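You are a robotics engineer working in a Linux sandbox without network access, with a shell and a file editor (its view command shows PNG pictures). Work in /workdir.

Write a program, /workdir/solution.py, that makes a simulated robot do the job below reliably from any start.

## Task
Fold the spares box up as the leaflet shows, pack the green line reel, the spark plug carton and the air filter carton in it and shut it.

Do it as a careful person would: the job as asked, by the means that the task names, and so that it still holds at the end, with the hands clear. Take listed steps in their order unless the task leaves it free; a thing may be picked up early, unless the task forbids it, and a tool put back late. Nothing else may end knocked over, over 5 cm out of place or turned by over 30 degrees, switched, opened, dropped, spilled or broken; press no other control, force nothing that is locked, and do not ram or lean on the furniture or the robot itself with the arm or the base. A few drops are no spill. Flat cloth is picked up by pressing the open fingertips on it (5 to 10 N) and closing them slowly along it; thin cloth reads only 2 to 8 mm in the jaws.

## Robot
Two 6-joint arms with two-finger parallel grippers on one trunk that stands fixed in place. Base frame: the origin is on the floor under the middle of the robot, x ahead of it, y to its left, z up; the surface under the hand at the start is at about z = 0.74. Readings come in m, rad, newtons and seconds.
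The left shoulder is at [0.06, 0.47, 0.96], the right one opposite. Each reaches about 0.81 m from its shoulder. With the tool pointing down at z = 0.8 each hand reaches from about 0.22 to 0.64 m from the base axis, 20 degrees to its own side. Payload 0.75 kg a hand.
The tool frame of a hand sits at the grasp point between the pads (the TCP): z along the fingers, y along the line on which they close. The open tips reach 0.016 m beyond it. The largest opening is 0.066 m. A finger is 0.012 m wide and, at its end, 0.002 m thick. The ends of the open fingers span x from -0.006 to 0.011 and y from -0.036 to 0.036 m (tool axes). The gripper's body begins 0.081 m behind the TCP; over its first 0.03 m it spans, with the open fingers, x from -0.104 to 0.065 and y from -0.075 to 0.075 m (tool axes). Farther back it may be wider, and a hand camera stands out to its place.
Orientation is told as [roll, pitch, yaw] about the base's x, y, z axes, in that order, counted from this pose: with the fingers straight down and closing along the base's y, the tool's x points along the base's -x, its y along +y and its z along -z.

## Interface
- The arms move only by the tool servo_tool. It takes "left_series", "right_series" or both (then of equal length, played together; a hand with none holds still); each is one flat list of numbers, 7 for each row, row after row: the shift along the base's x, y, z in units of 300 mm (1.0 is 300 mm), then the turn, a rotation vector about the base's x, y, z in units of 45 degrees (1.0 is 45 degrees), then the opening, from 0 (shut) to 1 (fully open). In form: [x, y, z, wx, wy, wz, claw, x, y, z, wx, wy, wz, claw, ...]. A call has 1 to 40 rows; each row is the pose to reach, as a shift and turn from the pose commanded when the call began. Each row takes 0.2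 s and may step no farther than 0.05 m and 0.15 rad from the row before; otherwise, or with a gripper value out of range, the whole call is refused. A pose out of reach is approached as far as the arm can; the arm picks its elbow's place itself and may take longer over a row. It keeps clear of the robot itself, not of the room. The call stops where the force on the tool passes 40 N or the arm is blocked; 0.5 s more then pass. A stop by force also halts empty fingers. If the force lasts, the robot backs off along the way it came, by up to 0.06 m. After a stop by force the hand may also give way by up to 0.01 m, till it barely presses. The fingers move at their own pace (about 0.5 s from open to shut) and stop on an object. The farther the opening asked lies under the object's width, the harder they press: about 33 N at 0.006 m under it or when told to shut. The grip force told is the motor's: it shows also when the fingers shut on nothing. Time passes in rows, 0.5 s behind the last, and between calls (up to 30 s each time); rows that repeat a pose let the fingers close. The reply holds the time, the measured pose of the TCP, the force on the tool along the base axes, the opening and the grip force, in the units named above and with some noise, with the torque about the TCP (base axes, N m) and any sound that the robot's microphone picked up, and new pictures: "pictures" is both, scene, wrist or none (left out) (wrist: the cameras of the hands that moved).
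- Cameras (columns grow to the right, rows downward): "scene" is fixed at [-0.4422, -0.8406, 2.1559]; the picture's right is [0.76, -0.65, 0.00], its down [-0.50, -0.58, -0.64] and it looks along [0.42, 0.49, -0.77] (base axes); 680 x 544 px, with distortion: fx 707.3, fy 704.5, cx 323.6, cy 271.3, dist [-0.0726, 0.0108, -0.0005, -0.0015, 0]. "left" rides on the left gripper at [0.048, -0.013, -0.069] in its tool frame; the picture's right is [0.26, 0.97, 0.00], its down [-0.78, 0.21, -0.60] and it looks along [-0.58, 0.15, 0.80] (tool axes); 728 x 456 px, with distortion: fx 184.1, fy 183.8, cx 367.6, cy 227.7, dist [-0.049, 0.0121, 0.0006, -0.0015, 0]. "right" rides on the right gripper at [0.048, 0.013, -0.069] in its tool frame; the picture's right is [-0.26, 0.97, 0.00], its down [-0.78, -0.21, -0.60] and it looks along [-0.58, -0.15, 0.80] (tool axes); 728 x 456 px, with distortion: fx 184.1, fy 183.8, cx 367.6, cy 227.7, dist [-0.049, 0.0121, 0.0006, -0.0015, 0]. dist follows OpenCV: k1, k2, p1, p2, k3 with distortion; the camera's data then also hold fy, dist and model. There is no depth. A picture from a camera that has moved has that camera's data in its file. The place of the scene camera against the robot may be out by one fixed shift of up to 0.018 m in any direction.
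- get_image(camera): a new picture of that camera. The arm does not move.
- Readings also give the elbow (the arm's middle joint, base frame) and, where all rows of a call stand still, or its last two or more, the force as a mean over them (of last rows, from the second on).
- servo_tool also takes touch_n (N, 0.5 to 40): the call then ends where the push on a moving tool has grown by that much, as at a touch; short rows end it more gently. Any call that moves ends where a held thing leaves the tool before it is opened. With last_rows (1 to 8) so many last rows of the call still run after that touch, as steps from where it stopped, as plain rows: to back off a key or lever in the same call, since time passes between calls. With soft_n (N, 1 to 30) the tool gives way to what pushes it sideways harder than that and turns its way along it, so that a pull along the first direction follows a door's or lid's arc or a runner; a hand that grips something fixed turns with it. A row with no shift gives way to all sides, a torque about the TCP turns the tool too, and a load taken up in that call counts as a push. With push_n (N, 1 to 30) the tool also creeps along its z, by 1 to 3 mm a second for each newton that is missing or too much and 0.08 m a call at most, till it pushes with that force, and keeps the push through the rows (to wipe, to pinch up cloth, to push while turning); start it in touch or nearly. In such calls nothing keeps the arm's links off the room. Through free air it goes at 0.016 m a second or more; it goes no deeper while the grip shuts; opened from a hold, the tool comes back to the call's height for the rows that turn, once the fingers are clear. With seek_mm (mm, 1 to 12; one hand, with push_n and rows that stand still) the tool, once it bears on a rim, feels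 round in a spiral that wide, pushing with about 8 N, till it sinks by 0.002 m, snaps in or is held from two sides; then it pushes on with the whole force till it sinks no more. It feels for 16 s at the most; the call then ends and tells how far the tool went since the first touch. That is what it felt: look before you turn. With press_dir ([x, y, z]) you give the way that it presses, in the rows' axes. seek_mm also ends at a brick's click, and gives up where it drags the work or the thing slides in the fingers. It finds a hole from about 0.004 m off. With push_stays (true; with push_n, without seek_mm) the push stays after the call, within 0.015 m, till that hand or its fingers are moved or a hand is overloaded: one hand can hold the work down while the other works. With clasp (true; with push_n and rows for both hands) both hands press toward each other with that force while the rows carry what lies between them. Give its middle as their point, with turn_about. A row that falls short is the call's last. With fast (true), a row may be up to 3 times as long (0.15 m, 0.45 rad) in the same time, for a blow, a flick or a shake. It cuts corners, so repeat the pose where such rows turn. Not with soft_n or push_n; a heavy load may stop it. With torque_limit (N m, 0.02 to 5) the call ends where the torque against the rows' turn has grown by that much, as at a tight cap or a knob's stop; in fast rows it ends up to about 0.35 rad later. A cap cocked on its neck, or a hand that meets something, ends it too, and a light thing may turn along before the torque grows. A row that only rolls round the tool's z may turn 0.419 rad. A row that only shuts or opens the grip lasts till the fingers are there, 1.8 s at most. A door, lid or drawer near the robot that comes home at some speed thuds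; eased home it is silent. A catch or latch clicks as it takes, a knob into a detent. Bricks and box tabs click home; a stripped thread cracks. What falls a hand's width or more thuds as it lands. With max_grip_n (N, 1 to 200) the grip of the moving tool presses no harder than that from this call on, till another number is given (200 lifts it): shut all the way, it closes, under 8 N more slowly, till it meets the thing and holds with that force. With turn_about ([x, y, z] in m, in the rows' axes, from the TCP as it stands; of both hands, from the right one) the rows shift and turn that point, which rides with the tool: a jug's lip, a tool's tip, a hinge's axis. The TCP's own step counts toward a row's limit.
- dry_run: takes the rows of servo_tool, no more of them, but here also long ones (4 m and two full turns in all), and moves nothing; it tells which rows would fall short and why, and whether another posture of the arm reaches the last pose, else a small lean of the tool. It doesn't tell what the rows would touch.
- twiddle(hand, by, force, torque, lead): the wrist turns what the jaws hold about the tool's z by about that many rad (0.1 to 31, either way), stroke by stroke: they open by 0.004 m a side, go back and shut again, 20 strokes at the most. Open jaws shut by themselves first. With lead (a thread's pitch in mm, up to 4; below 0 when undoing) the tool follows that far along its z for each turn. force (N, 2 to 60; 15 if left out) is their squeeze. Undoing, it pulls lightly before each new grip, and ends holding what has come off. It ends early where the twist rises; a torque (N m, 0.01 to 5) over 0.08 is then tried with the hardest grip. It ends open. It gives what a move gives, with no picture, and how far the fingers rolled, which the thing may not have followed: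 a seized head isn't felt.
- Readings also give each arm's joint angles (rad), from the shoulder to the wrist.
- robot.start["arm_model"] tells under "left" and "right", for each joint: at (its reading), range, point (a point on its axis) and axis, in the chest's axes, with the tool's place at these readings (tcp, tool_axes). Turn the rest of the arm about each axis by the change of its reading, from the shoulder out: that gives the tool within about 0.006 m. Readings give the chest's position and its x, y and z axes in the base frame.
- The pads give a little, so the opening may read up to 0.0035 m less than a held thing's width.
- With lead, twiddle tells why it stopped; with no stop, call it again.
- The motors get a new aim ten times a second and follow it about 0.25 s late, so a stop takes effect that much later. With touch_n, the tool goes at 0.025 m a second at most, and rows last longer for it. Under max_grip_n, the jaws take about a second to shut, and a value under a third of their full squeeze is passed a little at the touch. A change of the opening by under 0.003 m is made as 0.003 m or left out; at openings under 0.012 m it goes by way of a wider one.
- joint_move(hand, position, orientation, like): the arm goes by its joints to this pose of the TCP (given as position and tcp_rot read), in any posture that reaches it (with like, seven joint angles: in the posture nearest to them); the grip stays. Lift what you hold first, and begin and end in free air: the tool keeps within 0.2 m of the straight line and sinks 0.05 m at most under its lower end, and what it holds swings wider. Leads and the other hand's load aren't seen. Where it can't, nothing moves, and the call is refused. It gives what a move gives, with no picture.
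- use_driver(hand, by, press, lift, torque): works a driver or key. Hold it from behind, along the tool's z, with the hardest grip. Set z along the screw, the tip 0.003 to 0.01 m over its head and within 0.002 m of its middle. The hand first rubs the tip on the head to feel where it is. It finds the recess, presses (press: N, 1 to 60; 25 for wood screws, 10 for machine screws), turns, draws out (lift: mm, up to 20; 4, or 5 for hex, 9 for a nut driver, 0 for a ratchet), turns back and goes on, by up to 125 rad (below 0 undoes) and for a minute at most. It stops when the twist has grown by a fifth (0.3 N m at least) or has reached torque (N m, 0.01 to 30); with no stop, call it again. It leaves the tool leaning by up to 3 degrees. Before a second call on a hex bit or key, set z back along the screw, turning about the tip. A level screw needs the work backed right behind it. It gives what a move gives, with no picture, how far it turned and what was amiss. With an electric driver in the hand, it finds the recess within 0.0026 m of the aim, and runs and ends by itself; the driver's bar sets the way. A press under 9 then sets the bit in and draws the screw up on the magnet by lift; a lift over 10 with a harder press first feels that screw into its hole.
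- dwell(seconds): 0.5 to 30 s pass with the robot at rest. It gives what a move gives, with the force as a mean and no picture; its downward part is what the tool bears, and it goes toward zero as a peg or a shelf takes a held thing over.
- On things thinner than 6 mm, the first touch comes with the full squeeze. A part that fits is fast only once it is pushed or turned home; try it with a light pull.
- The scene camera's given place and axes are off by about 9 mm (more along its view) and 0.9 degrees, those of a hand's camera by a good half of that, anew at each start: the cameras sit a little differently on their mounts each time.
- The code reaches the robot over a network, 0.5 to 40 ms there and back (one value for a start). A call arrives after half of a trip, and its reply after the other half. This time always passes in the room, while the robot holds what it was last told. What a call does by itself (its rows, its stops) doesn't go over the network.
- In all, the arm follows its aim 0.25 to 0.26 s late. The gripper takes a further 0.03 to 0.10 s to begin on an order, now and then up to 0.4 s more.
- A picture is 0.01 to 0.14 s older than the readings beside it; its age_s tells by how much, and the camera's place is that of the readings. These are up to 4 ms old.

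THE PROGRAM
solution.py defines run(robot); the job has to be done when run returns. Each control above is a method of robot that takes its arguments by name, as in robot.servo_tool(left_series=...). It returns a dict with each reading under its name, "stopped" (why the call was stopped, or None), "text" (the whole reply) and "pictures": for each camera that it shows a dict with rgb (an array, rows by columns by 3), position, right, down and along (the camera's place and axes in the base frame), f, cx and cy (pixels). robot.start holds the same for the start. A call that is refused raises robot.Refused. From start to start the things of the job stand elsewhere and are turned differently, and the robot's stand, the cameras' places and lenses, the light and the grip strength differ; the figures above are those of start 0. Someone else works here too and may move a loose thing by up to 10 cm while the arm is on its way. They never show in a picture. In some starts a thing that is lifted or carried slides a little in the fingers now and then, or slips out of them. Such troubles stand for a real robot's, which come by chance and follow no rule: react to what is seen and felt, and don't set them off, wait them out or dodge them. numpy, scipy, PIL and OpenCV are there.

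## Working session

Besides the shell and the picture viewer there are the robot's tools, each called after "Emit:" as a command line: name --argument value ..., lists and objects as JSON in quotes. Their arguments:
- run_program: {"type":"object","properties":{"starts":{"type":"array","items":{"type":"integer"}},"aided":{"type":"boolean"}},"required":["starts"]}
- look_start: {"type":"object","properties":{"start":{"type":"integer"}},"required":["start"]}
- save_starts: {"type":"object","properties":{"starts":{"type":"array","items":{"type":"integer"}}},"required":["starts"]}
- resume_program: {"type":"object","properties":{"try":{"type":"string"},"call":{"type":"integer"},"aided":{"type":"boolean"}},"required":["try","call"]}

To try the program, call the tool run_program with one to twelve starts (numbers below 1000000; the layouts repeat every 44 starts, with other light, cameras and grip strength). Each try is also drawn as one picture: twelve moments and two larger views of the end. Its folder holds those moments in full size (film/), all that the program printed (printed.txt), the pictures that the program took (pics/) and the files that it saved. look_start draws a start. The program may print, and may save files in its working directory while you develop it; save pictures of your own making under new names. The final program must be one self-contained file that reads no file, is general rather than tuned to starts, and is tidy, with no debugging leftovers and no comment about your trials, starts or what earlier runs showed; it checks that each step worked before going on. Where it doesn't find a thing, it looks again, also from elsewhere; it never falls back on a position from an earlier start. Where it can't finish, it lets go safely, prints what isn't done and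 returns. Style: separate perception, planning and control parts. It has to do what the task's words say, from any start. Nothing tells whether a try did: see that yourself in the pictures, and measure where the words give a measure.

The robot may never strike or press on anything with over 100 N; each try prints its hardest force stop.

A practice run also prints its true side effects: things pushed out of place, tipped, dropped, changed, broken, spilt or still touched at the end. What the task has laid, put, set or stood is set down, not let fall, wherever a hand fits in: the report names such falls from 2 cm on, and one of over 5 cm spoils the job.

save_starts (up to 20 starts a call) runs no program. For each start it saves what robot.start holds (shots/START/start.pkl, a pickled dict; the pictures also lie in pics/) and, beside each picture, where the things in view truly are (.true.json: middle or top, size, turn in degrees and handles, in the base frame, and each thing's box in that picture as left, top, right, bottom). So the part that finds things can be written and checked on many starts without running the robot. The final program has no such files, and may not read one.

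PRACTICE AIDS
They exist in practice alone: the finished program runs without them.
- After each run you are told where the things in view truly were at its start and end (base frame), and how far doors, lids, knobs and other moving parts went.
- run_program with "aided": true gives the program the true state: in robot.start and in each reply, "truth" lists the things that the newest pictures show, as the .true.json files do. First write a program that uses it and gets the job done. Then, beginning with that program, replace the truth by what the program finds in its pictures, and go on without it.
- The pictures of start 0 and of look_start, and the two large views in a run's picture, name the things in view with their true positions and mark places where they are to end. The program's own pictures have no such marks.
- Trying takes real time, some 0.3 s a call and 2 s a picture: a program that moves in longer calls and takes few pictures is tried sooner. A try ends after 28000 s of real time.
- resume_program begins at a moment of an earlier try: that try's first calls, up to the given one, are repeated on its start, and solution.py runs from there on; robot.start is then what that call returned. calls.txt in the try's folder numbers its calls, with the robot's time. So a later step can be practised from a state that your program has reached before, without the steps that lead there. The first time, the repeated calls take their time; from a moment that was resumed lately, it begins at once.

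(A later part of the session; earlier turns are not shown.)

```bash
cd /workdir && cat p/1_models.py
```

```text
"""Folds the spares box, packs the three spares in it and shuts it.

The box frame has u across the box, v towards its front wall and z up. Figures that describe the box are in
mm and degrees, frames and everything in the robot's base frame in m and rad.
"""
import re
from collections import namedtuple
from itertools import islice, product

import cv2
import numpy as np
from scipy.optimize import least_squares
from scipy.spatial.transform import Rotation

# ======================================================================================================
# Models: geometry, the blank, the spares and the arms
# ======================================================================================================

MM = 1e-3
UP = np.array([0., 0., 1.])
TABLE = 0.74
HANDS = ('left', 'right')
OWN_SIDE = {'left': 1, 'right': -1}
OTHER = {'left': 'right', 'right': 'left'}


class Trouble(Exception):
    """A step did not go as planned."""


class Slipped(Trouble):
    """A move ended because something left the fingers."""


def vec(*values):
    return np.array(values, float)


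def unit(v):
    return v / np.linalg.norm(v)


def sin(degrees):
    return np.sin(np.radians(degrees))


def cos(degrees):
    return np.cos(np.radians(degrees))


def rot(rotation_vector):
    return cv2.Rodrigues(np.asarray(rotation_vector, float))[0]


def rotvec(matrix):
    return Rotation.from_matrix(matrix).as_rotvec()


def frame(rotation=np.eye(3), origin=(0, 0, 0)):
    out = np.eye(4)
    out[:3, :3], out[:3, 3] = rotation, origin
    return out


def level_frame(x, y, yaw, z):
    return frame(rot(UP * yaw), (x, y, z))


def apply(transform, points):
    return np.asarray(points, float) @ transform[:3, :3].T + transform[:3, 3]


def inverse(transform):
    return frame(transform[:3, :3].T, -transform[:3, :3].T @ transform[:3, 3])


def turn_about(point, rotation_vector):
    rotation = rot(rotation_vector)
    return frame(rotation, point - rotation @ point)


def mix(a, b, share):
    return a + (b - a) * share


def between(a, b, share):
    turn = rotvec(b[:3, :3] @ a[:3, :3].T)
    return frame(rot(turn * share) @ a[:3, :3], mix(a[:3, 3], b[:3, 3], share))


def gap(a, b):
    """Distance and angle between two frames."""
    return np.linalg.norm(b[:3, 3] - a[:3, 3]), np.linalg.norm(rotvec(b[:3, :3] @ a[:3, :3].T))


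def placed(places, points):
    """Where level points come to lie at each of many places (x, y, yaw): places by points by 2."""
    c, s = np.cos(places[:, 2:]), np.sin(places[:, 2:])
    u, v = points[:, 0], points[:, 1]
    return np.stack([places[:, :1] + c * u - s * v, places[:, 1:2] + s * u + c * v], -1)


def grid(*axes):
    return np.stack(np.meshgrid(*axes, indexing='ij'), -1).reshape(-1, len(axes))


CARD = 2.7
FACE = CARD / 2
Panel = namedtuple('Panel', 'parent crease away outline')


def blank_panels():
    """The flat blank; each panel hangs on its parent by a crease through a point, and extends away from it."""
    def whole(half):
        return half + [(-u, v) for u, v in reversed(half)]

    panels = {
        'base': Panel(None, None, None, whole([(81.5, -71.6), (81.5, 71.6)])),
        'front': Panel('base', (0, 71.6), (0, 1), whole([(83, 71.6), (83, 115.5), (79, 115.5), (79, 116.5)])),
        'top': Panel('front', (0, 116.5), (0, 1), whole([(79, 116.5), (79, 123.5)])),
        'inner': Panel('top', (0, 123.5), (0, 1), whole(
            [(79, 123.5), (76.5, 165), (62, 165), (60.5, 168), (30.5, 168), (29, 165)])),
        'back': Panel('base', (0, -71.6), (0, -1), whole([(83, -116.5), (83, -71.6)])),
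        'lid': Panel('back', (0, -116.5), (0, -1), whole([(79, -249.5), (79, -243), (77, -243), (77, -116.5)])),
        'flap': Panel('lid', (0, -249.5), (0, -1), whole([(61.5, -286.3), (73, -249.5)])),
    }
    for word, s in (('far', 1), ('near', -1)):
        for name, parent, crease, away, outline in (
                ('side', 'base', (81.5, 0), (1, 0), [(81.5, -68.3), (127, -68.3), (127, 68.3), (81.5, 68.3)]),
                ('front ear', word + ' side', (0, 68.3), (0, 1),
                 [(85, 68.3), (126, 68.3), (126, 106), (116, 126.3), (85, 126.3)]),
                ('back ear', word + ' side', (0, -68.3), (0, -1),
                 [(85, -120.3), (116, -120.3), (126, -100), (126, -68.3), (85, -68.3)]),
                ('wing', 'lid', (77, 0), (1, 0),
                 [(77, -243), (115, -228), (115, -162), (107.5, -147), (98.5, -135), (88, -126), (77, -122)])):
            panels[f'{word} {name}'] = Panel(parent, (s * crease[0], crease[1]), (s * away[0], away[1]),
                                             [(s * u, v) for u, v in outline][::s])
    return panels


PANELS = blank_panels()
CREASES = list(PANELS)[1:]


def panel_frames(angles):
    """For each panel, the frame that takes its flat coordinates into the box frame at these crease angles."""
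    frames = {'base': np.eye(4)}
    for name in CREASES:
        parent, crease, away, _ = PANELS[name]
        axis = vec(away[1], -away[0], 0) * np.radians(angles.get(name, 0))
        frames[name] = frames[parent] @ turn_about(vec(*crease, 0) * MM, axis)
    return frames


def panel_point(name, angles, u, v, height=0):
    return apply(panel_frames(angles)[name], vec(u, v, height) * MM) / MM


def hangs_on(name, creases):
    return name is not None and (name in creases or hangs_on(PANELS[name].parent, creases))


def outline_samples(spacing=4.):
    """Points along every panel's outline (flat), the outline's direction there and the panel's index."""
    points, along, owner = [], [], []
    for index, panel in enumerate(PANELS.values()):
        corners = np.array(panel.outline, float)
        for a, b in zip(corners, np.roll(corners, -1, 0)):
            count = int(np.linalg.norm(b - a) / spacing)
            points += [[*(a + (b - a) * (k + .5) / count), 0] for k in range(count)]
            along += [[*unit(b - a), 0]] * count
            owner += [index] * count
    return np.array(points) * MM, np.array(along), np.array(owner)


OUTLINE, OUTLINE_ALONG, OUTLINE_OWNER = outline_samples()


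def folded(angles, points=OUTLINE, owner=OUTLINE_OWNER):
    """Flat points of the given panels, in the box frame at these crease angles."""
    frames = np.array(list(panel_frames(angles).values()))[owner]
    return np.einsum('nij,nj->ni', frames[:, :3, :3], points) + frames[:, :3, 3]


REEL, PLUG, FILTER = 'green line reel', 'spark plug carton', 'air filter carton'
SIZES = {REEL: (48, 48, 18), PLUG: (66, 19, 19), FILTER: (50, 38, 17)}


def spare_hull(name):
    """Points round a spare's lower and upper rim, about the middle of its underside."""
    length, width, height = np.array(SIZES[name]) * MM
    if name == REEL:
        rim = np.c_[cos(np.arange(0, 360, 10)), sin(np.arange(0, 360, 10))]
    else:
        rim = grid(np.linspace(-1, 1, 15), np.linspace(-1, 1, 9))
        rim = rim[np.abs(rim).max(1) == 1]
    return np.array([(*point, z) for z in (0, height) for point in rim * (length / 2, width / 2)])


TOOL_DOWN = np.diag([-1., 1., -1.])
TIP = vec(4.2, 0, 16) * MM
WRIST = vec(0, 0, -207) * MM
FULL_OPENING = 66


class Kinematics:
    """One arm's six turning joints, from the model that the robot tells."""

    USED = [0, 1, 3, 4, 5, 6]
    STIFFNESS = vec(90, 330, 230, 50, 120, 10)

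    def __init__(self, start, hand):
        model = start['arm_model'][hand]
        chest = frame(np.array(start['chest axes'], float).T, start['chest position'])
        self.home = np.array(model['at'], float)[self.USED]
        self.limits = np.array(model['range'], float)[self.USED]
        self.points = apply(chest, np.array(model['point'], float)[self.USED])
        self.axes = np.array([chest[:3, :3] @ unit(np.array(model['axis'][i], float)) for i in self.USED])
        u, _, vt = np.linalg.svd(np.array(model['tool_axes'], float).T)
        self.tool = chest @ frame(u @ vt, model['tcp'])
        self.roll_sense = np.sign(self.axes[5] @ self.tool[:3, 2])
        self.shoulder = vec(*self.points[0, :2], self.points[1, 2])

    def chain(self, q):
        """The tool's pose, and each joint's point and axis."""
        place, points, axes = np.eye(4), [], []
        for point, axis, change in zip(self.points, self.axes, q - self.home):
            points.append(apply(place, point))
            axes.append(place[:3, :3] @ axis)
            place = place @ turn_about(point, axis * change)
        return place @ self.tool, np.array(points), np.array(axes)

    def forward(self, q):
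        return self.chain(q)[0]

    def jacobian(self, q, point=(0, 0, 0)):
        pose, points, axes = self.chain(q)
        return pose, np.r_[np.cross(axes, apply(pose, point) - points).T, axes.T]

    def solve(self, target, q):
        """Joint angles near q for the pose, and the distance by which they miss it."""
        for _ in range(40):
            pose, jacobian = self.jacobian(q)
            error = np.r_[target[:3, 3] - pose[:3, 3], rotvec(target[:3, :3] @ pose[:3, :3].T)]
            if np.abs(error).max() < 1e-5:
                break
            step = np.linalg.solve(jacobian.T @ jacobian + 1e-5 * np.eye(6), jacobian.T @ error)
            q = np.clip(q + step / max(1., np.abs(step).max() / 0.4), *self.limits.T)
        return q, np.linalg.norm(error[:3]) + 0.1 * np.linalg.norm(error[3:])

    def posture(self, target, q):
        """Like solve, for a pose that may be turned far about the fingers' axis."""
        across = target[:3, :3].T @ self.forward(q)[:3, :3]
        roll = np.arctan2(across[1, 0] - across[0, 1], across[0, 0] + across[1, 1]) - self.roll_sense * q[5]
        q = self.solve(target @ frame(rot(UP * roll)), np.r_[q[:5], 0])[0]
        q[5] = (q[5] - self.roll_sense * roll + np.pi) % (2 * np.pi) - np.pi
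        return self.solve(target, np.clip(q, *self.limits.T))

    def wind_up(self, q, force):
        """How far the soft joints must be aimed beyond q for the fingertips to push with this force."""
        return self.jacobian(q, TIP)[1][:3].T @ force / self.STIFFNESS

    def push(self, q, aim):
        """The force with which the fingertips push when the joints stay short of their aim."""
        return np.linalg.lstsq(np.array([self.wind_up(q, axis) for axis in np.eye(3)]).T, aim - q, rcond=None)[0]


FINGER_SPHERES = 10


def hand_spheres(pose, width):
    """The hand's bulk as rows of x, y, z and radius, the fingers first."""
    spheres = [(x, s * (width / 2 + y), z, r) for x, y, z, r in
               ((4, 1, 13, 3), (4, 4, 0, 7), (2, 8, -20, 12), (0, 13, -42, 17), (0, 14, -65, 18)) for s in (1, -1)]
    spheres += [(x, s * y, -95, r) for x, y, r in ((0, 60, 20), (15, 32, 18), (-15, 32, 18)) for s in (1, -1)]
    spheres += [(18, 0, -95, 18), (-18, 0, -95, 18), (55, 0, -78, 18), (-45, 0, -125, 15), (-80, 0, -122, 30),
                (0, 0, -130, 32), (0, 0, -170, 30), (0, 0, -207, 32)]
    spheres = np.array(spheres) * MM
    return np.c_[apply(pose, spheres[:, :3]), spheres[:, 3]]


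def arm_spheres(kinematics, q, width):
    pose, points, _ = kinematics.chain(q)
    forearm = points[4] + np.linspace(0.12, 1, 7)[:, None] * (points[2] - points[4])
    return np.r_[hand_spheres(pose, width), np.c_[forearm, np.full(7, 0.028)]]


def as_spheres(points):
    return np.c_[points, np.zeros(len(points))]


def clearance(a, b):
    return (np.linalg.norm(a[:, None, :3] - b[:, :3], axis=2) - a[:, None, 3] - b[:, 3]).min()
```

```bash
cd /workdir && cat p/3_planning.py
```

```text
# ======================================================================================================
# Planning: the fingers' ways for each fold, where the box has to lie, and how to move the spares
# ======================================================================================================

Way = namedtuple('Way', 'pose width force')


def stance(yaw=0, lean=0, tilt=0):
    """A hand that points down, turned by yaw. Lean tips its top away from its camera's side, about the line on
    which the fingers close; tilt tips it along that line, so that the finger of the same sign is the lower."""
    return Rotation.from_euler('yxz', (lean, -tilt, yaw), degrees=True).as_matrix() @ TOOL_DOWN


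def way(point, rotation, width=0, finger=0, force=(0, 0, 0)):
    """The fingertips' middle, or the tip of finger 1 or -1, at a point, pushing with a force (N)."""
    tip = TIP + vec(0, finger * width / 2, 0) * MM
    return Way(frame(rotation, vec(*point) * MM - rotation @ tip), width, vec(*force))


def raised(target, height, width=None):
    pose = frame(origin=UP * height * MM) @ target.pose
    return Way(pose, target.width if width is None else width, np.zeros(3))


def in_frame(base, target):
    return Way(base @ target.pose, target.width, base[:3, :3] @ target.force)


def sweep(first, last, step):
    return np.linspace(first, last, int(np.ceil(abs(last - first) / step)) + 1)[1:]


Hold = namedtuple('Hold', 'hand way')


def hold(hand, point, lean, width=60, force=(0, 0, -24)):
    """A hand that keeps the box in place with its two fingertips, leaning to its own side."""
    return Hold(hand, way(point + UP * 4 * sin(lean), stance(90 * OWN_SIDE[hand], lean), width, force=force))


class Step:
    """A step of the folding: who works and who holds, the angles that it should leave and the least that will do."""

    hand, hold, result, least = 'right', None, {}, {}

    @property
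    def name(self):
        return next(iter(self.result))

    @property
    def focus(self):
        return {'near': -1, 'far': 1}.get(self.name.split()[0], 0)

    def done(self, angles):
        return all(angles[name] >= angle for name, angle in self.least.items())

    def outcomes(self):
        """The sets of angles that the step may leave, whether it worked or not; the likeliest comes first."""
        return [self.result] + [{self.name: angle} for angle in range(0, 103, 3)]

    def key_ways(self):
        return []

    def needs(self):
        """The hands' poses for which there must be room."""
        return [(self.hand, target) for target in self.key_ways()] + [self.hold]


class Flick(Step):
    """Lifts a flat panel: one finger presses against its cut edge and carries that up along its arc.

    The finger's place is given as its distance out from the hinge and its height."""

    LIFT, ENOUGH = 52, 6.5

    def __init__(self, hinge, out, length, rotation):
        self.hinge, self.out, self.length, self.rotation = vec(*hinge), vec(*out), length, rotation
        self.finger = np.sign(rotation[:2, 1] @ self.out)

    def at(self, distance, height, push=0, press=0, width=FULL_OPENING):
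        return way((*(self.hinge + self.out * distance), height), self.rotation, width, self.finger,
                   (*(-self.out * push), -press))

    def hover(self):
        return self.at(self.length, 65)

    def overlook(self):
        """From straight above a lifted edge looks much like a flat one; the end panels have room beyond them."""
        return self.at(self.length + 45 * abs(self.out[1]), 65)

    def place_of(self, tip):
        return (tip[:2] - self.hinge) @ self.out, tip[2]

    def counter(self, push):
        """The holding hand's force; the table's friction takes the rest of the push."""
        return self.hold.way.force + vec(*self.out, 0) * 0.6 * push

    def preload(self, distance, floor, push):
        """The push is built up with the tip firmly on the table, along which it then slides to the edge."""
        return [self.at(distance - 1, floor, push * share, push - relief)
                for share, relief in ((0.3, 7), (1, 3), (1, 3), (1, 5), (1, 7), (1, 8.5), (1, 8.5))]

    def lifting(self, edge, touch, push):
        """The arc of the edge, begun from where the finger touches it."""
        start = np.degrees(np.arcsin(edge[1] / self.length))
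        return [self.at(*(touch + self.length * vec(cos(a) - cos(start), sin(a) - sin(start))), push)
                for a in sweep(start, self.LIFT, 4)]

    def leaving(self):
        return [self.at(self.length + 4, self.length * sin(self.LIFT)), self.hover()]


class Bend(Flick):
    """A panel that is flicked up and then swept far over, since card springs back by two fifths."""

    def __init__(self, crease, hinge, out, length, rotation, holder, peak, result, least, farther=6):
        super().__init__(hinge, out, length, rotation)
        self.crease, self.hold, self.peak, self.farther = crease, holder, peak, farther
        self.result, self.least, self.radius = {crease: result}, {crease: least}, length - 9

    def edge(self, angles):
        angle = max(angles[self.crease], 0)
        return self.length * cos(angle) + FACE * sin(angle), self.length * sin(angle)

    def lifted_outcomes(self):
        return [{self.crease: angle} for angle in range(0, 70, 2)]

    def on_face(self, angle, pushing=1):
        width = np.interp(angle, (90, 130), (FULL_OPENING, 30))
        return self.at(self.radius * cos(angle) + FACE * sin(angle), self.radius * sin(angle) - FACE * cos(angle),
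                       5 * sin(angle) * pushing, max(-6 * cos(angle), 0) * pushing, width)

    def sweep_over(self, angles, peak):
        distance, height = self.edge(angles)
        low, start = max(height - 12, 0), max(angles[self.crease], 0)
        rising = [self.at(self.length * cos(a), min(self.radius, self.length * sin(a) - height + low), 5)
                  for a in np.arange(start, 86, 8)]
        return [self.at(distance + 5, low), self.at(distance, low, 2)] + rising + [
            self.on_face(a) for a in sweep(80, peak, 10)]

    def let_go(self, peak):
        free = self.result[self.crease] - 12
        outside = self.length * cos(free) + 3
        return [self.on_face(a, 0) for a in sweep(peak, free, 20)] + [self.at(outside, 42), self.at(outside, 80)]

    def key_ways(self):
        return [self.at(self.length + 5, 0, 13), self.on_face(self.peak)]


class Side(Bend):
    """A side wall. Far over, its ears meet the flat end walls and are bent outward."""

    def __init__(self, word, holder, tilt, peak):
        s = 1 if word == 'far' else -1
        super().__init__(f'{word} side', (81.5 * s, -45), (s, 0), 45.5, stance(-90, 15, tilt * s), holder, peak, 84, 74)
        self.ears = f'{word} front ear', f'{word} back ear'

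    def outcomes(self):
        return [{**option, **dict.fromkeys(self.ears, ear)} for option in super().outcomes()
                for ear in ((-7, -22, -37) if 80 < option[self.crease] < 100 else (0,))]


class Ear(Step):
    """An ear, gripped by its faces and swung far round its crease."""

    OPENING = 56

    def __init__(self, word, end, holder):
        self.side, self.crease, self.hold = f'{word} side', f'{word} {end} ear', holder
        self.u, self.v = 1 if word == 'far' else -1, 1 if end == 'front' else -1
        self.hand, self.grip, self.peak, result, least = {
            'front': ('left', (25, 33), 152, 86, 72), 'back': ('right', (30, 42), 168, 93, 87)}[end]
        self.result, self.least = {self.crease: result}, {self.crease: least}
        self.rotation = rot((0, self.u * np.pi / 2, 0)) @ stance(-90 * self.u * self.v)
        self.shoulder = unit(vec(min(-0.6 * self.u, 0), OWN_SIDE[self.hand], 0))

    def at(self, side, angle, width=0):
        place = panel_frames({self.side: side, self.crease: angle})[self.crease]
        point = apply(place, vec(self.u * (81.5 + self.grip[0]), self.v * (68.3 + self.grip[1]), 0) * MM) / MM
        upright = place[:3, :3] @ self.rotation
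        return way(point, upright @ rot((0, np.radians(14) * (upright[:, 0] @ -self.shoulder), 0)), width)

    def outcomes(self):
        return super().outcomes() + [{self.crease: angle} for angle in range(-40, 0, 8)]

    def key_ways(self):
        return [self.at(86, 8, self.OPENING)] + [self.at(86, angle) for angle in (45, 90, 125, self.peak)]


class FrontWall(Flick):
    """The front wall is raised and its inner wall rolled over the ears, pinched there, and pressed home.

    A crease softens once it has been bent far, and then takes up all further bending. So the inner wall is first
    gripped by its faces and led along a way that bends its own crease, and then the front wall's."""

    ENOUGH, PARTS, CREASED = 11, ('front', 'top', 'inner'), (32, 5, 48)
    hand, hold = 'left', hold('right', (0, -50, FACE), 28)
    result, least = {'front': 90, 'top': 90, 'inner': 90}, {'front': 84, 'top': 75}

    def __init__(self):
        super().__init__((0, 120), (0, 1), 45, stance(tilt=12))

    def bent(self, *angles):
        return dict(zip(self.PARTS, angles))

    def edge(self, angles):
        _, v, z = panel_point('inner', angles, 0, 165)
        return v - self.hinge[1], max(z, 0)

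    def lifted_outcomes(self):
        return [self.bent(*angle * vec(0.04, 0.2, 0.76)) for angle in range(0, 50, 3)]

    def outcomes(self):
        creased = [self.bent(front, top, inner) for front in range(0, 71, 8) for top, inner in (
            (5, 25), (5, 37), (5, 49), (5, 61), (22, 5), (22, 40), (22, 69), (45, 65), (65, 5), (82, 8))]
        return [self.result, self.bent(*self.CREASED)] + creased + self.lifted_outcomes()[::2]

    @staticmethod
    def is_creased(angles):
        return angles['front'] > 16 and angles['inner'] > 28

    def gripping(self, angles, width=0, distance=18, force=(0, 0, 0)):
        _, v, z = panel_point('inner', self.bent(*angles), 0, 123.5 + distance)
        return way((0, v, z), stance(tilt=90 - sum(angles)), width, force=force)

    def graspable(self, angles):
        """If the inner wall is still low, the lower finger will wedge it up this far."""
        front, top, inner = (angles[name] for name in self.PARTS)
        return front, top, max(inner, 48 - front - top)

    def reaching(self, angles):
        """From above to where the outer finger is under the edge, and on to the grip."""
        hover, grip = (self.gripping(self.graspable(angles), *pose) for pose in ((FULL_OPENING, 72), (30, 19)))
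        distance, height = self.edge(angles)
        under = [way((0, self.hinge[1] + distance + out, max(height - 14, 4)), grip.pose[:3, :3], FULL_OPENING, 1)
                 for out in (10, -5 * (height < 35))]
        return [hover, *under, grip]

    def creasing(self):
        """The push keeps the narrow top strip flat on the table while the inner wall is turned up."""
        return ([self.gripping((0, 0, 48))] + [self.gripping((0, 0, inner), force=(0, 12, -22)) for inner in sweep(41, 108, 7)]
                + [self.gripping((front, 0, 108 - front), force=(0, -6 * sin(front), -5 * sin(front)))
                   for front in sweep(0, 70, 7)])

    def releasing(self):
        return [self.gripping((36, 4, 54), *grip) for grip in ((0, 18), (34, 18), (34, 18), (34, 70))]

    @staticmethod
    def roller(v, z, tilt, outer=0, press=0):
        """The inner finger at (v, z) with the outer one as far out as given."""
        width = np.clip((outer - v) / cos(tilt), 0, 64)
        return way((40, v, z), stance(0, 15, tilt), width, -1, (0, 0, -press))

    def on_inner(self, front, inner, off=0):
        """The inner finger pushes close to the inner wall's crease. If the top strip gives way to that, the outer
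        finger, which follows low behind, takes the front wall along."""
        _, v, z = panel_point('inner', {'front': front, 'top': 3 + front / 12, 'inner': inner}, 0, 141, -2.4 - off)
        tilt = np.interp(front, (35, 65), (45, 60))
        return self.roller(v, z, tilt, v + min(38 * sin(tilt), z - 10) * cos(tilt) / sin(tilt))

    def entry(self, angles):
        """From above to behind the inner wall."""
        behind = self.on_inner(angles['front'], angles['inner'] + angles['top'] - 6, 14)
        return [raised(behind, 45), behind]

    def rise(self, angles):
        return [self.on_inner(front, max(angles['inner'], 55)) for front in np.linspace(angles['front'], 90, 9)]

    def roll(self):
        return [self.roller(*point) for point in ((48, 55, 48, 76), (43, 48, 38, 75), (41, 40, 32, 75, 2),
                                                  (44, 32, 28, 74, 3), (51, 25, 25, 74, 4))]

    @staticmethod
    def pinch():
        """The hand comes upright with its fingers told to shut on the double wall."""
        return [way((40, 73, 16), stance(0, 15, tilt), width, 1, (0, 0, -press))._replace(width=0)
                for tilt, press, width in ((25, 5, 18), (25, 5, 18), (15, 8, 13), (5, 10, 9), (0, 8, 9))]

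    @staticmethod
    def on_ridge(height, press=0, width=0):
        return way((-55, 66, height), stance(-90, 15, -8), width, force=(0, -0.1 * press, -press))

    def key_ways(self):
        return [self.at(self.length + 5, 0, 13), self.gripping((70, 0, 38)), self.roll()[2], self.pinch()[-1]]

    def needs(self):
        return super().needs() + [('right', self.on_ridge(47, 30))]


def on_lid(back, lid, distance, tilt, off=0, push=0, press=0):
    """The shut right fingertips on the lid's outside, at a distance from its hinge."""
    point = panel_point('lid', {'back': back, 'lid': lid}, 0, -116.5 - distance, -FACE - off)
    return way(point, stance(tilt=-tilt), force=(0, push, -press))


class BackWall(Step):
    """The lid is lifted by its flap. The fingers then get in under it and lever the back wall up."""

    hold = hold('left', (0, 66, 48), 38, 50, (0, -4, -15))
    result, least = {'back': 46, 'lid': 29}, {'back': 30}

    def outcomes(self):
        return [self.result] + [{'back': back, 'lid': lid} for back in range(0, 49, 8) for lid in range(0, 43, 6)]

    @staticmethod
    def round_lid(angles):
        return [on_lid(angles['back'], angles['lid'], *point) for point in ((175, 35, -35), (160, 45, 20))]

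    @staticmethod
    def on_flap(angles, lid, width=0, beyond=0, give=0):
        bent = {'back': angles['back'], 'lid': lid, 'flap': angles['flap'] - give}
        point = panel_point('flap', bent, 0, -263.5 - beyond)
        return way(point, stance(tilt=angles['back'] + lid + angles['flap'] - 90), width)

    def lift(self, angles):
        return [self.on_flap(angles, lid, give=lid / 4) for lid in sweep(angles['lid'], 60, 5)]

    def lower(self, angles):
        return ([self.on_flap(angles, lid) for lid in (48, 38, 28)] + [self.on_flap(angles, 28, 24)] * 2
                + [self.on_flap(angles, 28, 24, 46)])

    @staticmethod
    def creep_under(angles):
        """On the way down the lid rests on the fingers' flank; their tips would drag on it."""
        lid = min(angles['lid'], 45)
        return [on_lid(*point) for point in ((angles['back'], lid, 120, 45, 14), (2, max(lid, 35), 115, 45, 6),
                                             (4, 48, 110, 47), (6, 47, 75, 48), (6, 46, 35, 48))]

    @staticmethod
    def lever():
        return [on_lid(back, np.interp(back, (50, 90), (54, 48)), 35, 48, 0, 5 * sin(back + 25), -5 * cos(back + 25))
                for back in sweep(2, 92, 7)]

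    @staticmethod
    def let_go():
        return [on_lid(back, lid, 35, 48) for back, lid in ((75, 45), (60, 42), (45, 36))] + [on_lid(45, 36, 70, 48, 15)]

    def key_ways(self):
        flat = {'back': 0, 'lid': 0, 'flap': 66}
        return [self.on_flap(flat, 0, 22), self.on_flap(flat, 60), self.creep_under(flat)[-1], self.lever()[-1]]

    def needs(self):
        packing = [('left', way((u, v, 6), stance(90, 14))) for u, v, _ in SLOTS.values()]
        return super().needs() + packing + [('right', Shut.pressing(91, 12)), ('left', Shut.on_top(48))]


class Shut(Step):
    """The right hand pushes the lid over; the left one straddles the front wall and guides the flap in."""

    GRIP = 40
    result, least = {'back': 90, 'lid': 90}, {'back': 82, 'lid': 83}

    def outcomes(self):
        return [self.result] + [{'back': back, 'lid': lid} for back in range(45, 91, 9) for lid in range(36, 86, 6)]

    @staticmethod
    def guide(v, z, tilt, width=0):
        return way((0, v, z), stance(tilt=tilt), width, 1)

    def approach(self, angles, off):
        return on_lid(angles['back'], angles['lid'], self.GRIP, 48, off)

    def swing(self, angles):
        backs = np.r_[angles['back'], sweep(min(angles['back'], 90), 91, 7)]
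        lids = np.maximum(angles['lid'], np.interp(backs, (49, 70, 78, 85, 91), (40, 45, 48, 53, 61)))
        return [on_lid(back, lid, self.GRIP, np.interp(back, (62, 91), (48, 44)), push=np.interp(back, (49, 70), (0, 2)))
                for back, lid in zip(backs, lids)]

    @classmethod
    def pressing(cls, lid, press):
        return on_lid(91, lid, cls.GRIP, 41, push=3, press=press)

    def is_down(self, tip, lid):
        return tip[2] < panel_point('lid', {'back': 90, 'lid': lid}, 0, -116.5 - self.GRIP, -FACE)[2]

    @staticmethod
    def on_top(height, press=0):
        return way((0, 52, height), stance(tilt=30), force=(0, 0, -press))


def wing(word, s, holder, tilt):
    return Bend(f'{word} wing', (77 * s, -180), (s, 0), 38, stance(-90, 14, tilt * s), holder,
                peak=155, result=95, least=86)


FOLDS = [
    Side('far', hold('left', (-45, -38, FACE), 28), tilt=12, peak=152),
    Side('near', hold('left', (25, -32, FACE), 33, 44), tilt=8, peak=144),
    Ear('far', 'front', hold('right', (0, -45, FACE), 25, force=(0, 0, -18))),
    Ear('near', 'front', hold('right', (0, -45, FACE), 25, force=(0, 0, -18))),
    FrontWall(),
    Ear('far', 'back', hold('left', (-25, 13, FACE), 25, 40, (0, 0, -18))),
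    Ear('near', 'back', hold('left', (25, 13, FACE), 25, 40, (0, 0, -18))),
    wing('far', 1, hold('left', (-25, -152, FACE), 33), 12),
    wing('near', -1, hold('left', (15, -152, FACE), 33, 48), 8),
    Bend('flap', (0, -249.5), (0, -1), 36.8, stance(tilt=-12), hold('left', (0, -135, FACE), 33),
         peak=112, result=65, least=54, farther=0),
    BackWall(),
]


class Room:
    """Tells how much room there is for the box and the hands, on this table and within the arms' reach."""

    REACH = 0.585
    BENCH_CORNER = 0.165, 0.835
    LEAFLET_SLOPE, LEAFLET_TOP = 0.55, 0.27

    def __init__(self, table, kinematics):
        self.table, self.kinematics = table, kinematics

    def for_hand(self, hand, target, places, height):
        """The least margin (m) of a way, for each place (x, y, yaw) of the frame in which it is given."""
        spheres = hand_spheres(target.pose, target.width)
        xy, z, radius = placed(places, spheres), spheres[:, 2] + height, spheres[:, 3]
        shoulder = self.kinematics[hand].shoulder
        reach = self.REACH - np.hypot(np.linalg.norm(xy[:, -1] - shoulder[:2], axis=1), z[-1] - shoulder[2])
        x_over, z_over = xy[..., 0] - self.BENCH_CORNER[0], z - self.BENCH_CORNER[1]
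        bench = np.where(z_over > 0, np.hypot(np.maximum(x_over, 0), z_over), x_over) - radius - 0.013
        foot = xy - np.outer(z - TABLE, (self.LEAFLET_SLOPE, 0))
        beside_leaflet = (xy[..., 0] > 0.42) & (foot[..., 0] > 0.36) & (z - radius < TABLE + self.LEAFLET_TOP)
        leaflet = np.where(beside_leaflet, self.table.obstacle_distance(foot) - radius - 0.004, 1)
        on_table = np.where(z < TABLE + 0.012, self.table.rim_distance(xy) - 0.006, 1)
        return np.min([reach, bench.min(1), leaflet.min(1), on_table.min(1)], 0)

    def for_step(self, step, angles, places, spares):
        card = folded(angles)[::5]
        xy = placed(places, card)
        margins = [np.where(xy[..., 0] > 0.3, self.table.obstacle_distance(xy) - 0.004, 1).min(1),
                   self.table.rim_distance(xy).min(1)]
        margins += [np.linalg.norm(xy - spare[:2, 3], axis=2).min(1) - 0.045 for spare in spares.values()]
        return np.min(margins + [self.for_hand(*need, places, TABLE + FACE * MM) for need in step.needs()], 0)

    def place_for(self, steps, angles, place, spares):
        """Where the box should lie for the first of the steps and for as many more as can be; None if it may stay."""
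        places = np.r_[place[None], grid(np.arange(0.3, 0.46, 0.005), np.arange(-0.1, 0.09, 0.01),
                                         np.radians(np.arange(-14, 15, 2)))]
        margin = self.for_step(steps[0], angles, places, spares)
        if margin[0] >= min(0, margin.max() - 0.005):
            return None
        for step, following in zip(steps, steps[1:]):
            angles = {**angles, **step.result}
            further = np.minimum(margin, self.for_step(following, angles, places, spares))
            if further.max() < 0.008:
                break
            margin = further
        effort = np.abs(places[:, 2]) + np.linalg.norm((places - place)[:, :2], axis=1)
        return places[np.argmax(np.minimum(margin, 0.03) - 0.02 * effort)]

    def front_line(self, steps, angles, place):
        """How far to the left the card will reach while it is folded."""
        farthest = placed(place[None], folded(angles))[..., 1].max()
        for k, step in enumerate(steps):
            better = self.place_for(steps[k:], angles, place, {})
            place = place if better is None else better
            farthest = max(farthest, placed(place[None], folded(angles))[..., 1].max())
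            angles = {**angles, **step.result}
        return farthest

    def drag_stance(self, hand, points):
        """A stance that leans towards the shoulder by as much as it takes to reach all these points."""
        farthest = max(self.kinematics[hand].shoulder[:2] - points[:, :2], key=np.linalg.norm)
        lean = np.arcsin(np.clip((np.linalg.norm(farthest) - self.REACH + 0.02) / 0.223, sin(15), sin(50)))
        return rot(np.cross(UP, (*unit(farthest), 0)) * lean) @ TOOL_DOWN


def drag_spots(angles):
    """Where the two hands press on the card to slide it."""
    lies_flat = max(angles[name] for name in ('front', 'top', 'inner')) < 5
    return {'left': vec(0, 140 if lies_flat else 5, FACE), 'right': vec(0, -165, FACE)}


def rest_way(hand, place, focus):
    """Where a hand waits, with a view of the box's near side (focus -1), its middle or its far side (1)."""
    x = np.clip(place[0] + np.interp(focus, (-1, 0, 1), (-0.035, -0.01, 0.03)), 0.3, 0.44)
    y = max(place[1] + 0.17, 0.12) if hand == 'left' else np.clip(place[1] - 0.22, -0.28, -0.15)
    lean = np.interp(focus, (-1, 0, 1), (20, 8, 0))
    return way(vec(x, y, TABLE + 0.17) / MM, stance(0, lean, 15 * OWN_SIDE[hand]), FULL_OPENING)


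def aside_way(hand):
    """Where a hand waits while the other one works on its side of the table."""
    return way(vec(0.34, 0.43 * OWN_SIDE[hand], TABLE + 0.2) / MM, stance(), FULL_OPENING)


def survey_way(hand, far):
    point = vec(0.44 if far else 0.3, 0.15 if hand == 'left' else -0.18, TABLE + 0.2)
    return way(point / MM, stance(lean=-15 * far), FULL_OPENING)


def seeking_ways(near):
    """Hands and their places from which to look for a spare, first those next to where it was last seen."""
    spots = (0.33, 0.2), (0.44, 0.2), (0.27, 0.12), (0.38, 0.3), (0.48, 0.09), (0.38, 0.05), (0.3, 0.42), (0.36, -0.2)
    return [('left' if y > 0 else 'right', way(vec(x, y, TABLE + 0.21) / MM, stance(lean=-10), FULL_OPENING))
            for x, y in sorted(spots, key=lambda spot: np.linalg.norm(spot - near))]


SLOTS = {REEL: (-30, -27, 0), PLUG: (36, -5, 90), FILTER: (-30, 23, 0)}


def is_packed(box, name, spare):
    """Whether a spare lies in the box, clear of the walls and of where the wings and the flap come down."""
    hull = apply(inverse(box) @ spare, spare_hull(name)) / MM
    return np.abs(hull[:, 0]).max() < 72 and -62 < hull[:, 1].min() and hull[:, 1].max() < 54


Carry = namedtuple('Carry', 'hand name grip size target')


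class Carrier:
    """Chooses how a hand takes a spare, so that it fits in both where it takes it and where it puts it."""

    def __init__(self, room, belief, spares, name):
        self.room, self.box, self.name, self.here = room, belief.box, name, spares[name]
        inward = np.cross(UP, OUTLINE_ALONG)
        sheets = [folded(belief.angles, OUTLINE + inward * depth * MM)[::2] for depth in (0, 15)]
        self.card = apply(belief.box, np.concatenate(sheets))
        self.others = {other: place for other, place in spares.items() if other != name}
        self.obstacles = as_spheres(np.concatenate([self.card[self.card[:, 2] > TABLE + 0.008]] + [
            apply(place, spare_hull(other)) for other, place in self.others.items()]))

    def grips(self):
        """Ways of holding the spare, in its own frame, each with the size between the fingers; the plainest first."""
        length, width, _ = SIZES[self.name]
        yaws = {REEL: np.arange(0, 360, 30), PLUG: (0, 180), FILTER: (0, 90, 180, 270)}[self.name]
        choices = grid(yaws, np.arange(-42, 43, 7), (0, -7, 7))
        for yaw, lean, tilt in sorted(choices, key=lambda choice: abs(choice[1] - 7) + 4 * abs(choice[2])):
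            rotation, size = stance(yaw, lean, tilt), length if yaw % 180 else width
            yield way((*(rotation[:2, 2] * 6), 6 + 5 * sin(abs(lean))), rotation, min(size + 24, FULL_OPENING)), size

    def fits(self, hand, target):
        for height in (0, 30, 60):
            lifted = raised(target, height)
            spheres = hand_spheres(lifted.pose, target.width)
            if (self.room.for_hand(hand, lifted, np.zeros((1, 3)), 0)[0] < 0.002
                    or (spheres[:, 2] - spheres[:, 3])[FINGER_SPHERES:].min() < TABLE + 0.008
                    or clearance(spheres, self.obstacles) < 0.003):
                return False
        arm = self.room.kinematics[hand]
        q, miss = arm.posture(target.pose, arm.home)
        return miss < MM and abs(q[5]) < 2.9

    def fitting_grips(self, hand, place):
        return ((grip, size) for grip, size in self.grips() if self.fits(hand, in_frame(place, grip)))

    def plan(self, hand, targets):
        """A carry to the first of the target frames that can be served, or None."""
        turns = [frame(rot(UP * turn)) for turn in np.radians(np.arange(0, 360, 30 if self.name == REEL else 180))]
        grips = list(islice(self.fitting_grips(hand, self.here), 40))
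        for target in targets if grips else ():
            turned = sorted((target @ turn for turn in turns), key=lambda place: gap(place, self.here)[1])
            for (grip, size), place in product(grips, turned):
                if self.fits(hand, in_frame(place, grip._replace(width=size + 10))):
                    return Carry(hand, self.name, grip, size, place)
        return None

    def in_box(self):
        """A carry to the spare's own slot, or else to a free place in the box near it."""
        shifts = grid(np.arange(-84, 85, 6), np.arange(-60, 61, 6), (0,) if self.name == REEL else (0, 90))
        shifts = shifts[np.argsort(np.linalg.norm(shifts * (1, 1, 0.2), axis=1))]
        places = (self.box @ level_frame(u * MM, v * MM, np.radians(yaw), FACE * MM)
                  for u, v, yaw in SLOTS[self.name] + shifts)
        hull = spare_hull(self.name)
        free = (place for place in places if is_packed(self.box, self.name, place)
                and clearance(as_spheres(apply(place, hull)), self.obstacles) > 0.004)
        return self.plan('left', islice(free, 30))

    def on_table(self, spots, costs):
        """A few distinct frames at free ones of these spots, the cheapest first."""
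        table = self.room.table
        margins = [table.rim_distance(spots) - 0.045, table.obstacle_distance(spots) - 0.05,
                   np.linalg.norm(spots[:, None] - self.card[:, :2], axis=2).min(1) - 0.06]
        margins += [np.linalg.norm(spots - place[:2, 3], axis=1) - 0.085 for place in self.others.values()]
        costs = costs - 10 * np.minimum(np.min(margins, 0), 0)
        for _ in range(8):
            best = spots[np.argmin(costs)]
            for turn in (0, np.pi / 2):
                yield level_frame(*best, rotvec(self.here[:3, :3])[2] + turn, TABLE)
            costs[np.linalg.norm(spots - best, axis=1) < 0.025] = np.inf

    def beyond(self, line):
        """A carry to the table on the left of a line in y."""
        spots = grid(np.arange(0.26, 0.56, 0.01), np.arange(line, 0.6, 0.01))
        costs = np.linalg.norm(spots - self.here[:2, 3], axis=1) + np.abs(spots[:, 0] - 0.38)
        return self.plan('left', self.on_table(spots, costs))

    def within_reach(self):
        """A carry by the right hand to where the left one can take the spare."""
        spots = grid(np.arange(0.26, 0.56, 0.01), np.arange(-0.3, 0.1, 0.01))
        places = self.on_table(spots, np.linalg.norm(spots - self.room.kinematics['left'].shoulder[:2], axis=1))
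        return self.plan('right', (place for place in places if any(self.fitting_grips('left', place))))
```

```bash
cd /workdir && cat p/4_control.py
```

```text
# ======================================================================================================
# Control: the arms
# ======================================================================================================

Row = namedtuple('Row', 'aim width posture')


class Arm:
    """Keeps track of one arm, and turns wanted postures into commands that make up for friction and sag."""

    SLACK = vec(5, 10.5, 8, 3.3, 2.6, 6.3) * 1e-3
    SAG, SAG_RANGE = vec(0, -15, -8, 1, 0, 0) * 1e-3, vec(8, 16, 16, 10, 10, 10) * 1e-3

    def __init__(self, hand, start):
        self.hand, self.kinematics = hand, Kinematics(start, hand)
        self.read(start)
        self.command, self.aim, self.opening = self.pose, self.q, min(self.width, FULL_OPENING)
        self.heading, self.sag = np.zeros(6), self.SAG
        self.astray = True

    def read(self, reply):
        turn = Rotation.from_euler('xyz', reply[self.hand + '_tcp_rot']).as_matrix()
        self.pose = frame(turn @ TOOL_DOWN, reply[self.hand + '_position'])
        self.q = self.kinematics.solve(self.pose, np.array(reply[self.hand + '_joint angles'])[Kinematics.USED])[0]
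        self.width, self.load = reply[self.hand + '_width'] / MM, reply[self.hand + '_contact_force'][2]

    def path(self, targets, joint_error, step, turn):
        """The rows that lead through ways given in the base frame. A push takes the aim beyond the posture."""
        kinematics, rows = self.kinematics, []
        q, pose, width, wound = self.aim, kinematics.forward(self.aim), self.opening, self.aim - self.q
        for target in targets:
            goal, miss = kinematics.posture(target.pose, q + joint_error)
            if miss > 0.006:
                raise Trouble(f'the {self.hand} hand cannot reach far enough')
            goal_wound = kinematics.wind_up(goal, target.force)
            goal = goal - joint_error + goal_wound
            goal_pose, start, change = kinematics.forward(goal), q, np.abs(goal - q)
            (distance, angle), by_joints = gap(pose, goal_pose), change[5] > 0.8
            angle = max(angle, change[5] + by_joints * change[:5].max())
            count = int(np.ceil(max(1, distance / step, angle / turn)))
            for share in np.arange(1, count + 1) / count:
                blend, straight = mix(start, goal, share), between(pose, goal_pose, share)
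                turned = kinematics.forward(blend) if by_joints else straight
                q = kinematics.solve(frame(turned[:3, :3], straight[:3, 3]), blend)[0]
                rows.append(Row(q, mix(width, target.width, share), q - mix(wound, goal_wound, share)))
            pose, width, wound = goal_pose, target.width, goal_wound
        return rows

    def still(self):
        return Row(self.aim, self.opening, self.q)

    def pushing(self, force):
        """Rows that leave a hand where it touches something, and bring its push to this force."""
        goal = self.q + self.kinematics.wind_up(self.q, force)
        return [Row(mix(self.aim, goal, share), self.opening, self.q) for share in sweep(0, 1, 0.2)]

    def series(self, rows):
        """The numbers for servo_tool; the arm is then taken to be at the last row."""
        numbers, origin = [], self.command
        for aim, width, _ in rows:
            self.heading = np.clip(self.heading + (aim - self.aim) / 1.5e-3, -1, 1)
            self.aim, self.opening, self.command = aim, width, self.command_for(aim)
            numbers += [*(self.command[:3, 3] - origin[:3, 3]) / 0.3,
                        *rotvec(self.command[:3, :3] @ origin[:3, :3].T) / (np.pi / 4), width / FULL_OPENING]
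        return [float(number) for number in numbers]

    def command_for(self, q):
        lowest, highest = self.kinematics.limits.T
        return self.kinematics.forward(np.clip(q + self.sag + self.SLACK * self.heading, lowest + 0.015, highest - 0.015))

    def learn_sag(self, before):
        """After a move through free air, joints that slid, or stuck short of their aim, tell their sag."""
        error = self.q - self.aim
        telling = ((self.q - before) * self.heading > 1.5e-3) | (error * self.heading < 0)
        sag = self.sag - 0.5 * telling * (np.abs(self.heading) > 0.9) * np.clip(error, -0.02, 0.02)
        self.sag = np.clip(sag, self.SAG - self.SAG_RANGE, self.SAG + self.SAG_RANGE)


class Mirror:
    """The robot's mirror image: y is turned over, and left and right change places."""

    POINT, TURN = vec(1, -1, 1), vec(-1, 1, -1)

    def __init__(self, robot):
        self.robot, self.Refused, start = robot, robot.Refused, robot.start
        self.start = {**self.reflect(start), 'chest position': start['chest position'] * self.POINT,
                      'chest axes': self.axes(start['chest axes']), 'arm_model': {}}
        for hand, model in start['arm_model'].items():
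            self.start['arm_model'][OTHER[hand]] = {
                **model, 'point': model['point'] * self.POINT, 'axis': model['axis'] * self.TURN,
                'tcp': model['tcp'] * self.POINT, 'tool_axes': self.axes(model['tool_axes'])}

    def axes(self, axes):
        return axes * np.outer(self.POINT, self.POINT)

    def picture(self, picture):
        return {**picture, 'rgb': picture['rgb'][:, ::-1], 'cx': picture['rgb'].shape[1] - 1 - picture['cx'],
                'dist': picture['dist'] * vec(1, 1, 1, -1, 1), 'right': picture['right'] * self.TURN,
                **{name: picture[name] * self.POINT for name in ('position', 'down', 'along')}}

    def reflect(self, reply):
        factors = {'position': self.POINT, 'tcp_rot': self.TURN, 'contact_force': self.POINT, 'width': 1, 'joint angles': 1}
        readings = {f'{OTHER[hand]}_{name}': reply[f'{hand}_{name}'] * factor
                    for hand in HANDS for name, factor in factors.items() if f'{hand}_{name}' in reply}
        pictures = {OTHER[hand]: self.picture(picture)
                    for hand, picture in reply.get('pictures', {}).items() if hand in HANDS}
        return {**reply, **readings, 'pictures': pictures}

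    def servo_tool(self, left_series=(), right_series=(), **options):
        for name, series in (('right_series', left_series), ('left_series', right_series)):
            if series:
                options[name] = (np.reshape(series, (-1, 7)) * np.r_[self.POINT, self.TURN, 1]).ravel().tolist()
        return self.reflect(self.robot.servo_tool(**options))

    def joint_move(self, hand, position, orientation, like):
        return self.reflect(self.robot.joint_move(hand=OTHER[hand], position=(position * self.POINT).tolist(),
                                                  orientation=(orientation * self.TURN).tolist(), like=like))

    def get_image(self, camera):
        return self.reflect(self.robot.get_image(camera=OTHER[camera]))

    def dwell(self, seconds):
        return self.reflect(self.robot.dwell(seconds=seconds))


class Rig:
    """Both arms and their cameras. Ways are in the box frame unless another base is given."""

    WORLD = np.eye(4)

    def __init__(self, robot):
        self.robot, self.belief, self.table, self.holder, self.clicks = robot, Belief(), None, None, 0
        self.arms = {hand: Arm(hand, robot.start) for hand in HANDS}
        self.cameras = {hand: Camera(hand, arm.kinematics, robot.start['pictures'][hand], arm.pose)
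                        for hand, arm in self.arms.items()}

    def call(self, method, hands, **arguments):
        """Calls the robot. If it stops short, the hands' commanded poses are no longer known exactly."""
        try:
            reply = getattr(self.robot, method)(**arguments)
        except self.robot.Refused as refusal:
            problem = str(refusal)
        else:
            problem = reply['stopped'] or ('a pose is out of reach' if 'out of reach' in reply['text'] else None)
            self.clicks += str(reply.get('heard')).count('click')
            for arm in self.arms.values():
                arm.read(reply)
                if reply['stopped']:
                    arm.command, arm.astray = arm.pose, True
        if problem:
            for hand in hands:
                self.arms[hand].astray = True
            raise Slipped(problem) if 'left the tool' in problem else Trouble(problem)

    def dwell(self, seconds):
        self.call('dwell', (), seconds=seconds)

    def picture(self, hand):
        return View(self.robot.get_image(camera=hand)['pictures'][hand], self.cameras[hand], self.arms[hand].q)

    def look(self, *hands, outcomes=(), credit=20):
        views = [self.picture(hand) for hand in hands]
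        self.belief = track_box(self.belief, views, self.table, outcomes, credit)
        return views

    def tool(self, hand):
        arm = self.arms[hand]
        return arm.kinematics.forward(arm.q + self.belief.joint_error(hand))

    def tip(self, hand, finger=0):
        """A fingertip's place in the box frame."""
        point = TIP + vec(0, finger * self.arms[hand].width / 2, 0) * MM
        return apply(inverse(self.belief.box) @ self.tool(hand), point) / MM

    def move(self, ways, base=None, step=30, turn=0.11, free=False, loose=False, hold=None, **options):
        """Takes each hand through its ways, by so many mm and rad a row. Free says that it touches nothing, loose
        that the card may slip from between the fingers. Hold is a new force for the hand that holds the box."""
        base = self.belief.box if base is None else base
        paths = {hand: self.arms[hand].path([in_frame(base, target) for target in targets],
                                            self.belief.joint_error(hand), step * MM, turn)
                 for hand, targets in ways.items()}
        if hold is not None:
            paths[self.holder] = self.arms[self.holder].pushing(base[:3, :3] @ hold)
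        count = max(map(len, paths.values()))
        paths = {hand: rows + rows[-1:] * (count - len(rows)) for hand, rows in paths.items()}
        self.keep_apart(paths, count)
        first = 0
        while first < count:
            before = {hand: self.arms[hand].q for hand in paths}
            series = {hand + '_series': self.arms[hand].series(rows[first:first + 40]) for hand, rows in paths.items()}
            try:
                self.call('servo_tool', paths, pictures='none', **series, **options)
                first += 40
            except Slipped as stop:
                if not loose:
                    raise
                row = int(re.search(r'row (\d+)', str(stop))[1])
                paths = {hand: paths.get(hand, [arm.still()] * count) for hand, arm in self.arms.items()}
                paths = {hand: rows + rows[-1:] for hand, rows in paths.items()}
                first, count = first + row, count + 1
            for hand in paths if free else ():
                self.arms[hand].learn_sag(before[hand])

    def keep_apart(self, paths, count):
        def bulk(hand, row):
            arm = self.arms[hand]
            _, width, posture = paths[hand][row] if hand in paths else arm.still()
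            return arm_spheres(arm.kinematics, posture + self.belief.joint_error(hand), width)

        gaps = [clearance(bulk('left', row), bulk('right', row)) for row in range(count)]
        if min(gaps) < min(gaps[0], 0) - 0.003:
            raise Trouble('the hands would meet')

    def settle(self, hand, target, base=None):
        """Moves through free air, and makes up for what the hand falls short."""
        goal, arm = (self.belief.box if base is None else base) @ target.pose, self.arms[hand]
        self.move({hand: [target]}, base, free=True)
        for _ in range(2):
            distance, angle = gap(self.tool(hand), goal)
            if distance < 0.8 * MM and angle < 0.008:
                break
            arm.aim, arm.heading = arm.q, np.zeros(6)
            self.move({hand: [target]}, base, free=True)

    def set_fingers(self, hand, width, rows=3, **options):
        arm = self.arms[hand]
        arm.opening = width
        series = {hand + '_series': arm.series([arm.still()] * rows)}
        self.call('servo_tool', [hand], pictures='none', **series, **options)
        return arm.width

    def jump(self, hand, q):
        """Goes to a posture by the joints, which also makes the commanded pose known."""
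        arm = self.arms[hand]
        command, like = arm.command_for(q), np.zeros(7)
        like[Kinematics.USED] = q
        self.call('joint_move', [hand], hand=hand, position=command[:3, 3].tolist(), like=like.tolist(),
                  orientation=Rotation.from_matrix(command[:3, :3] @ TOOL_DOWN).as_euler('xyz').tolist())
        arm.command, arm.aim, arm.astray = command, q, False

    def land(self, ways, base=None):
        """Brings each hand down on what lies under its way, until it bears on it."""
        self.move({hand: [raised(target, 11)] for hand, target in ways.items()}, base, free=True)
        for height in (3, -1, -5):
            self.move({hand: [raised(target, height)] for hand, target in ways.items()}, base, step=5)
            ways = {hand: target for hand, target in ways.items() if self.arms[hand].load < 7}
            if not ways:
                break

    def press(self, hand, target):
        """Comes down on the card and holds it there until the hand is sent to rest."""
        self.land({hand: target})
        self.holder = hand
        for share in (0.6, 1):
            self.move({}, hold=target.force * share)

    def here(self, hand):
        return Way(self.tool(hand), self.arms[hand].opening, np.zeros(3))

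    def let_go(self, *hands, height=75):
        """Eases the hands' push and takes them straight up."""
        self.holder = None if self.holder in hands else self.holder
        self.move({hand: [raised(self.here(hand), z) for z in (2, 2, height)] for hand in hands}, self.WORLD, step=20)
        for hand in hands:
            if self.arms[hand].astray:
                self.jump(hand, self.arms[hand].q)

    def lift(self, hand, height=75, width=None):
        """Goes straight up from wherever the hand is commanded to be."""
        arm = self.arms[hand]
        arm.opening = arm.opening if width is None else width
        self.holder = None if hand == self.holder else self.holder
        rows = [(0, 0, z * MM / 0.3, 0, 0, 0, arm.opening / FULL_OPENING) for z in (0, 0, *sweep(0, height, 25))]
        self.call('servo_tool', [hand], pictures='none', **{hand + '_series': np.ravel(rows).tolist()})
        arm.heading = np.sign(np.linalg.solve(arm.kinematics.jacobian(arm.q)[1], vec(0, 0, 1, 0, 0, 0)))
        self.jump(hand, arm.q)

    def is_low(self, hand):
        return apply(self.arms[hand].pose, TIP)[2] < TABLE + 0.1

    def rest(self, *hands, focus=0):
        for hand in hands:
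            if self.arms[hand].astray:
                self.lift(hand, 75 if self.is_low(hand) else 0)
            if hand == self.holder:
                self.let_go(hand)
            self.move({hand: [rest_way(hand, self.belief.place, focus)]}, self.WORLD, free=True, max_grip_n=200)

    def arrive(self, hand, hover, outcomes=()):
        """Goes to a place over the box and looks at it from there."""
        for _ in range(2):
            box = self.belief.box
            self.move({hand: [hover]}, free=True)
            self.look(hand, outcomes=outcomes)
            shift = gap(box @ hover.pose, self.belief.box @ hover.pose)[0]
            if shift > 0.035:
                raise Trouble('the box has moved')
            if shift < 0.012:
                break
```

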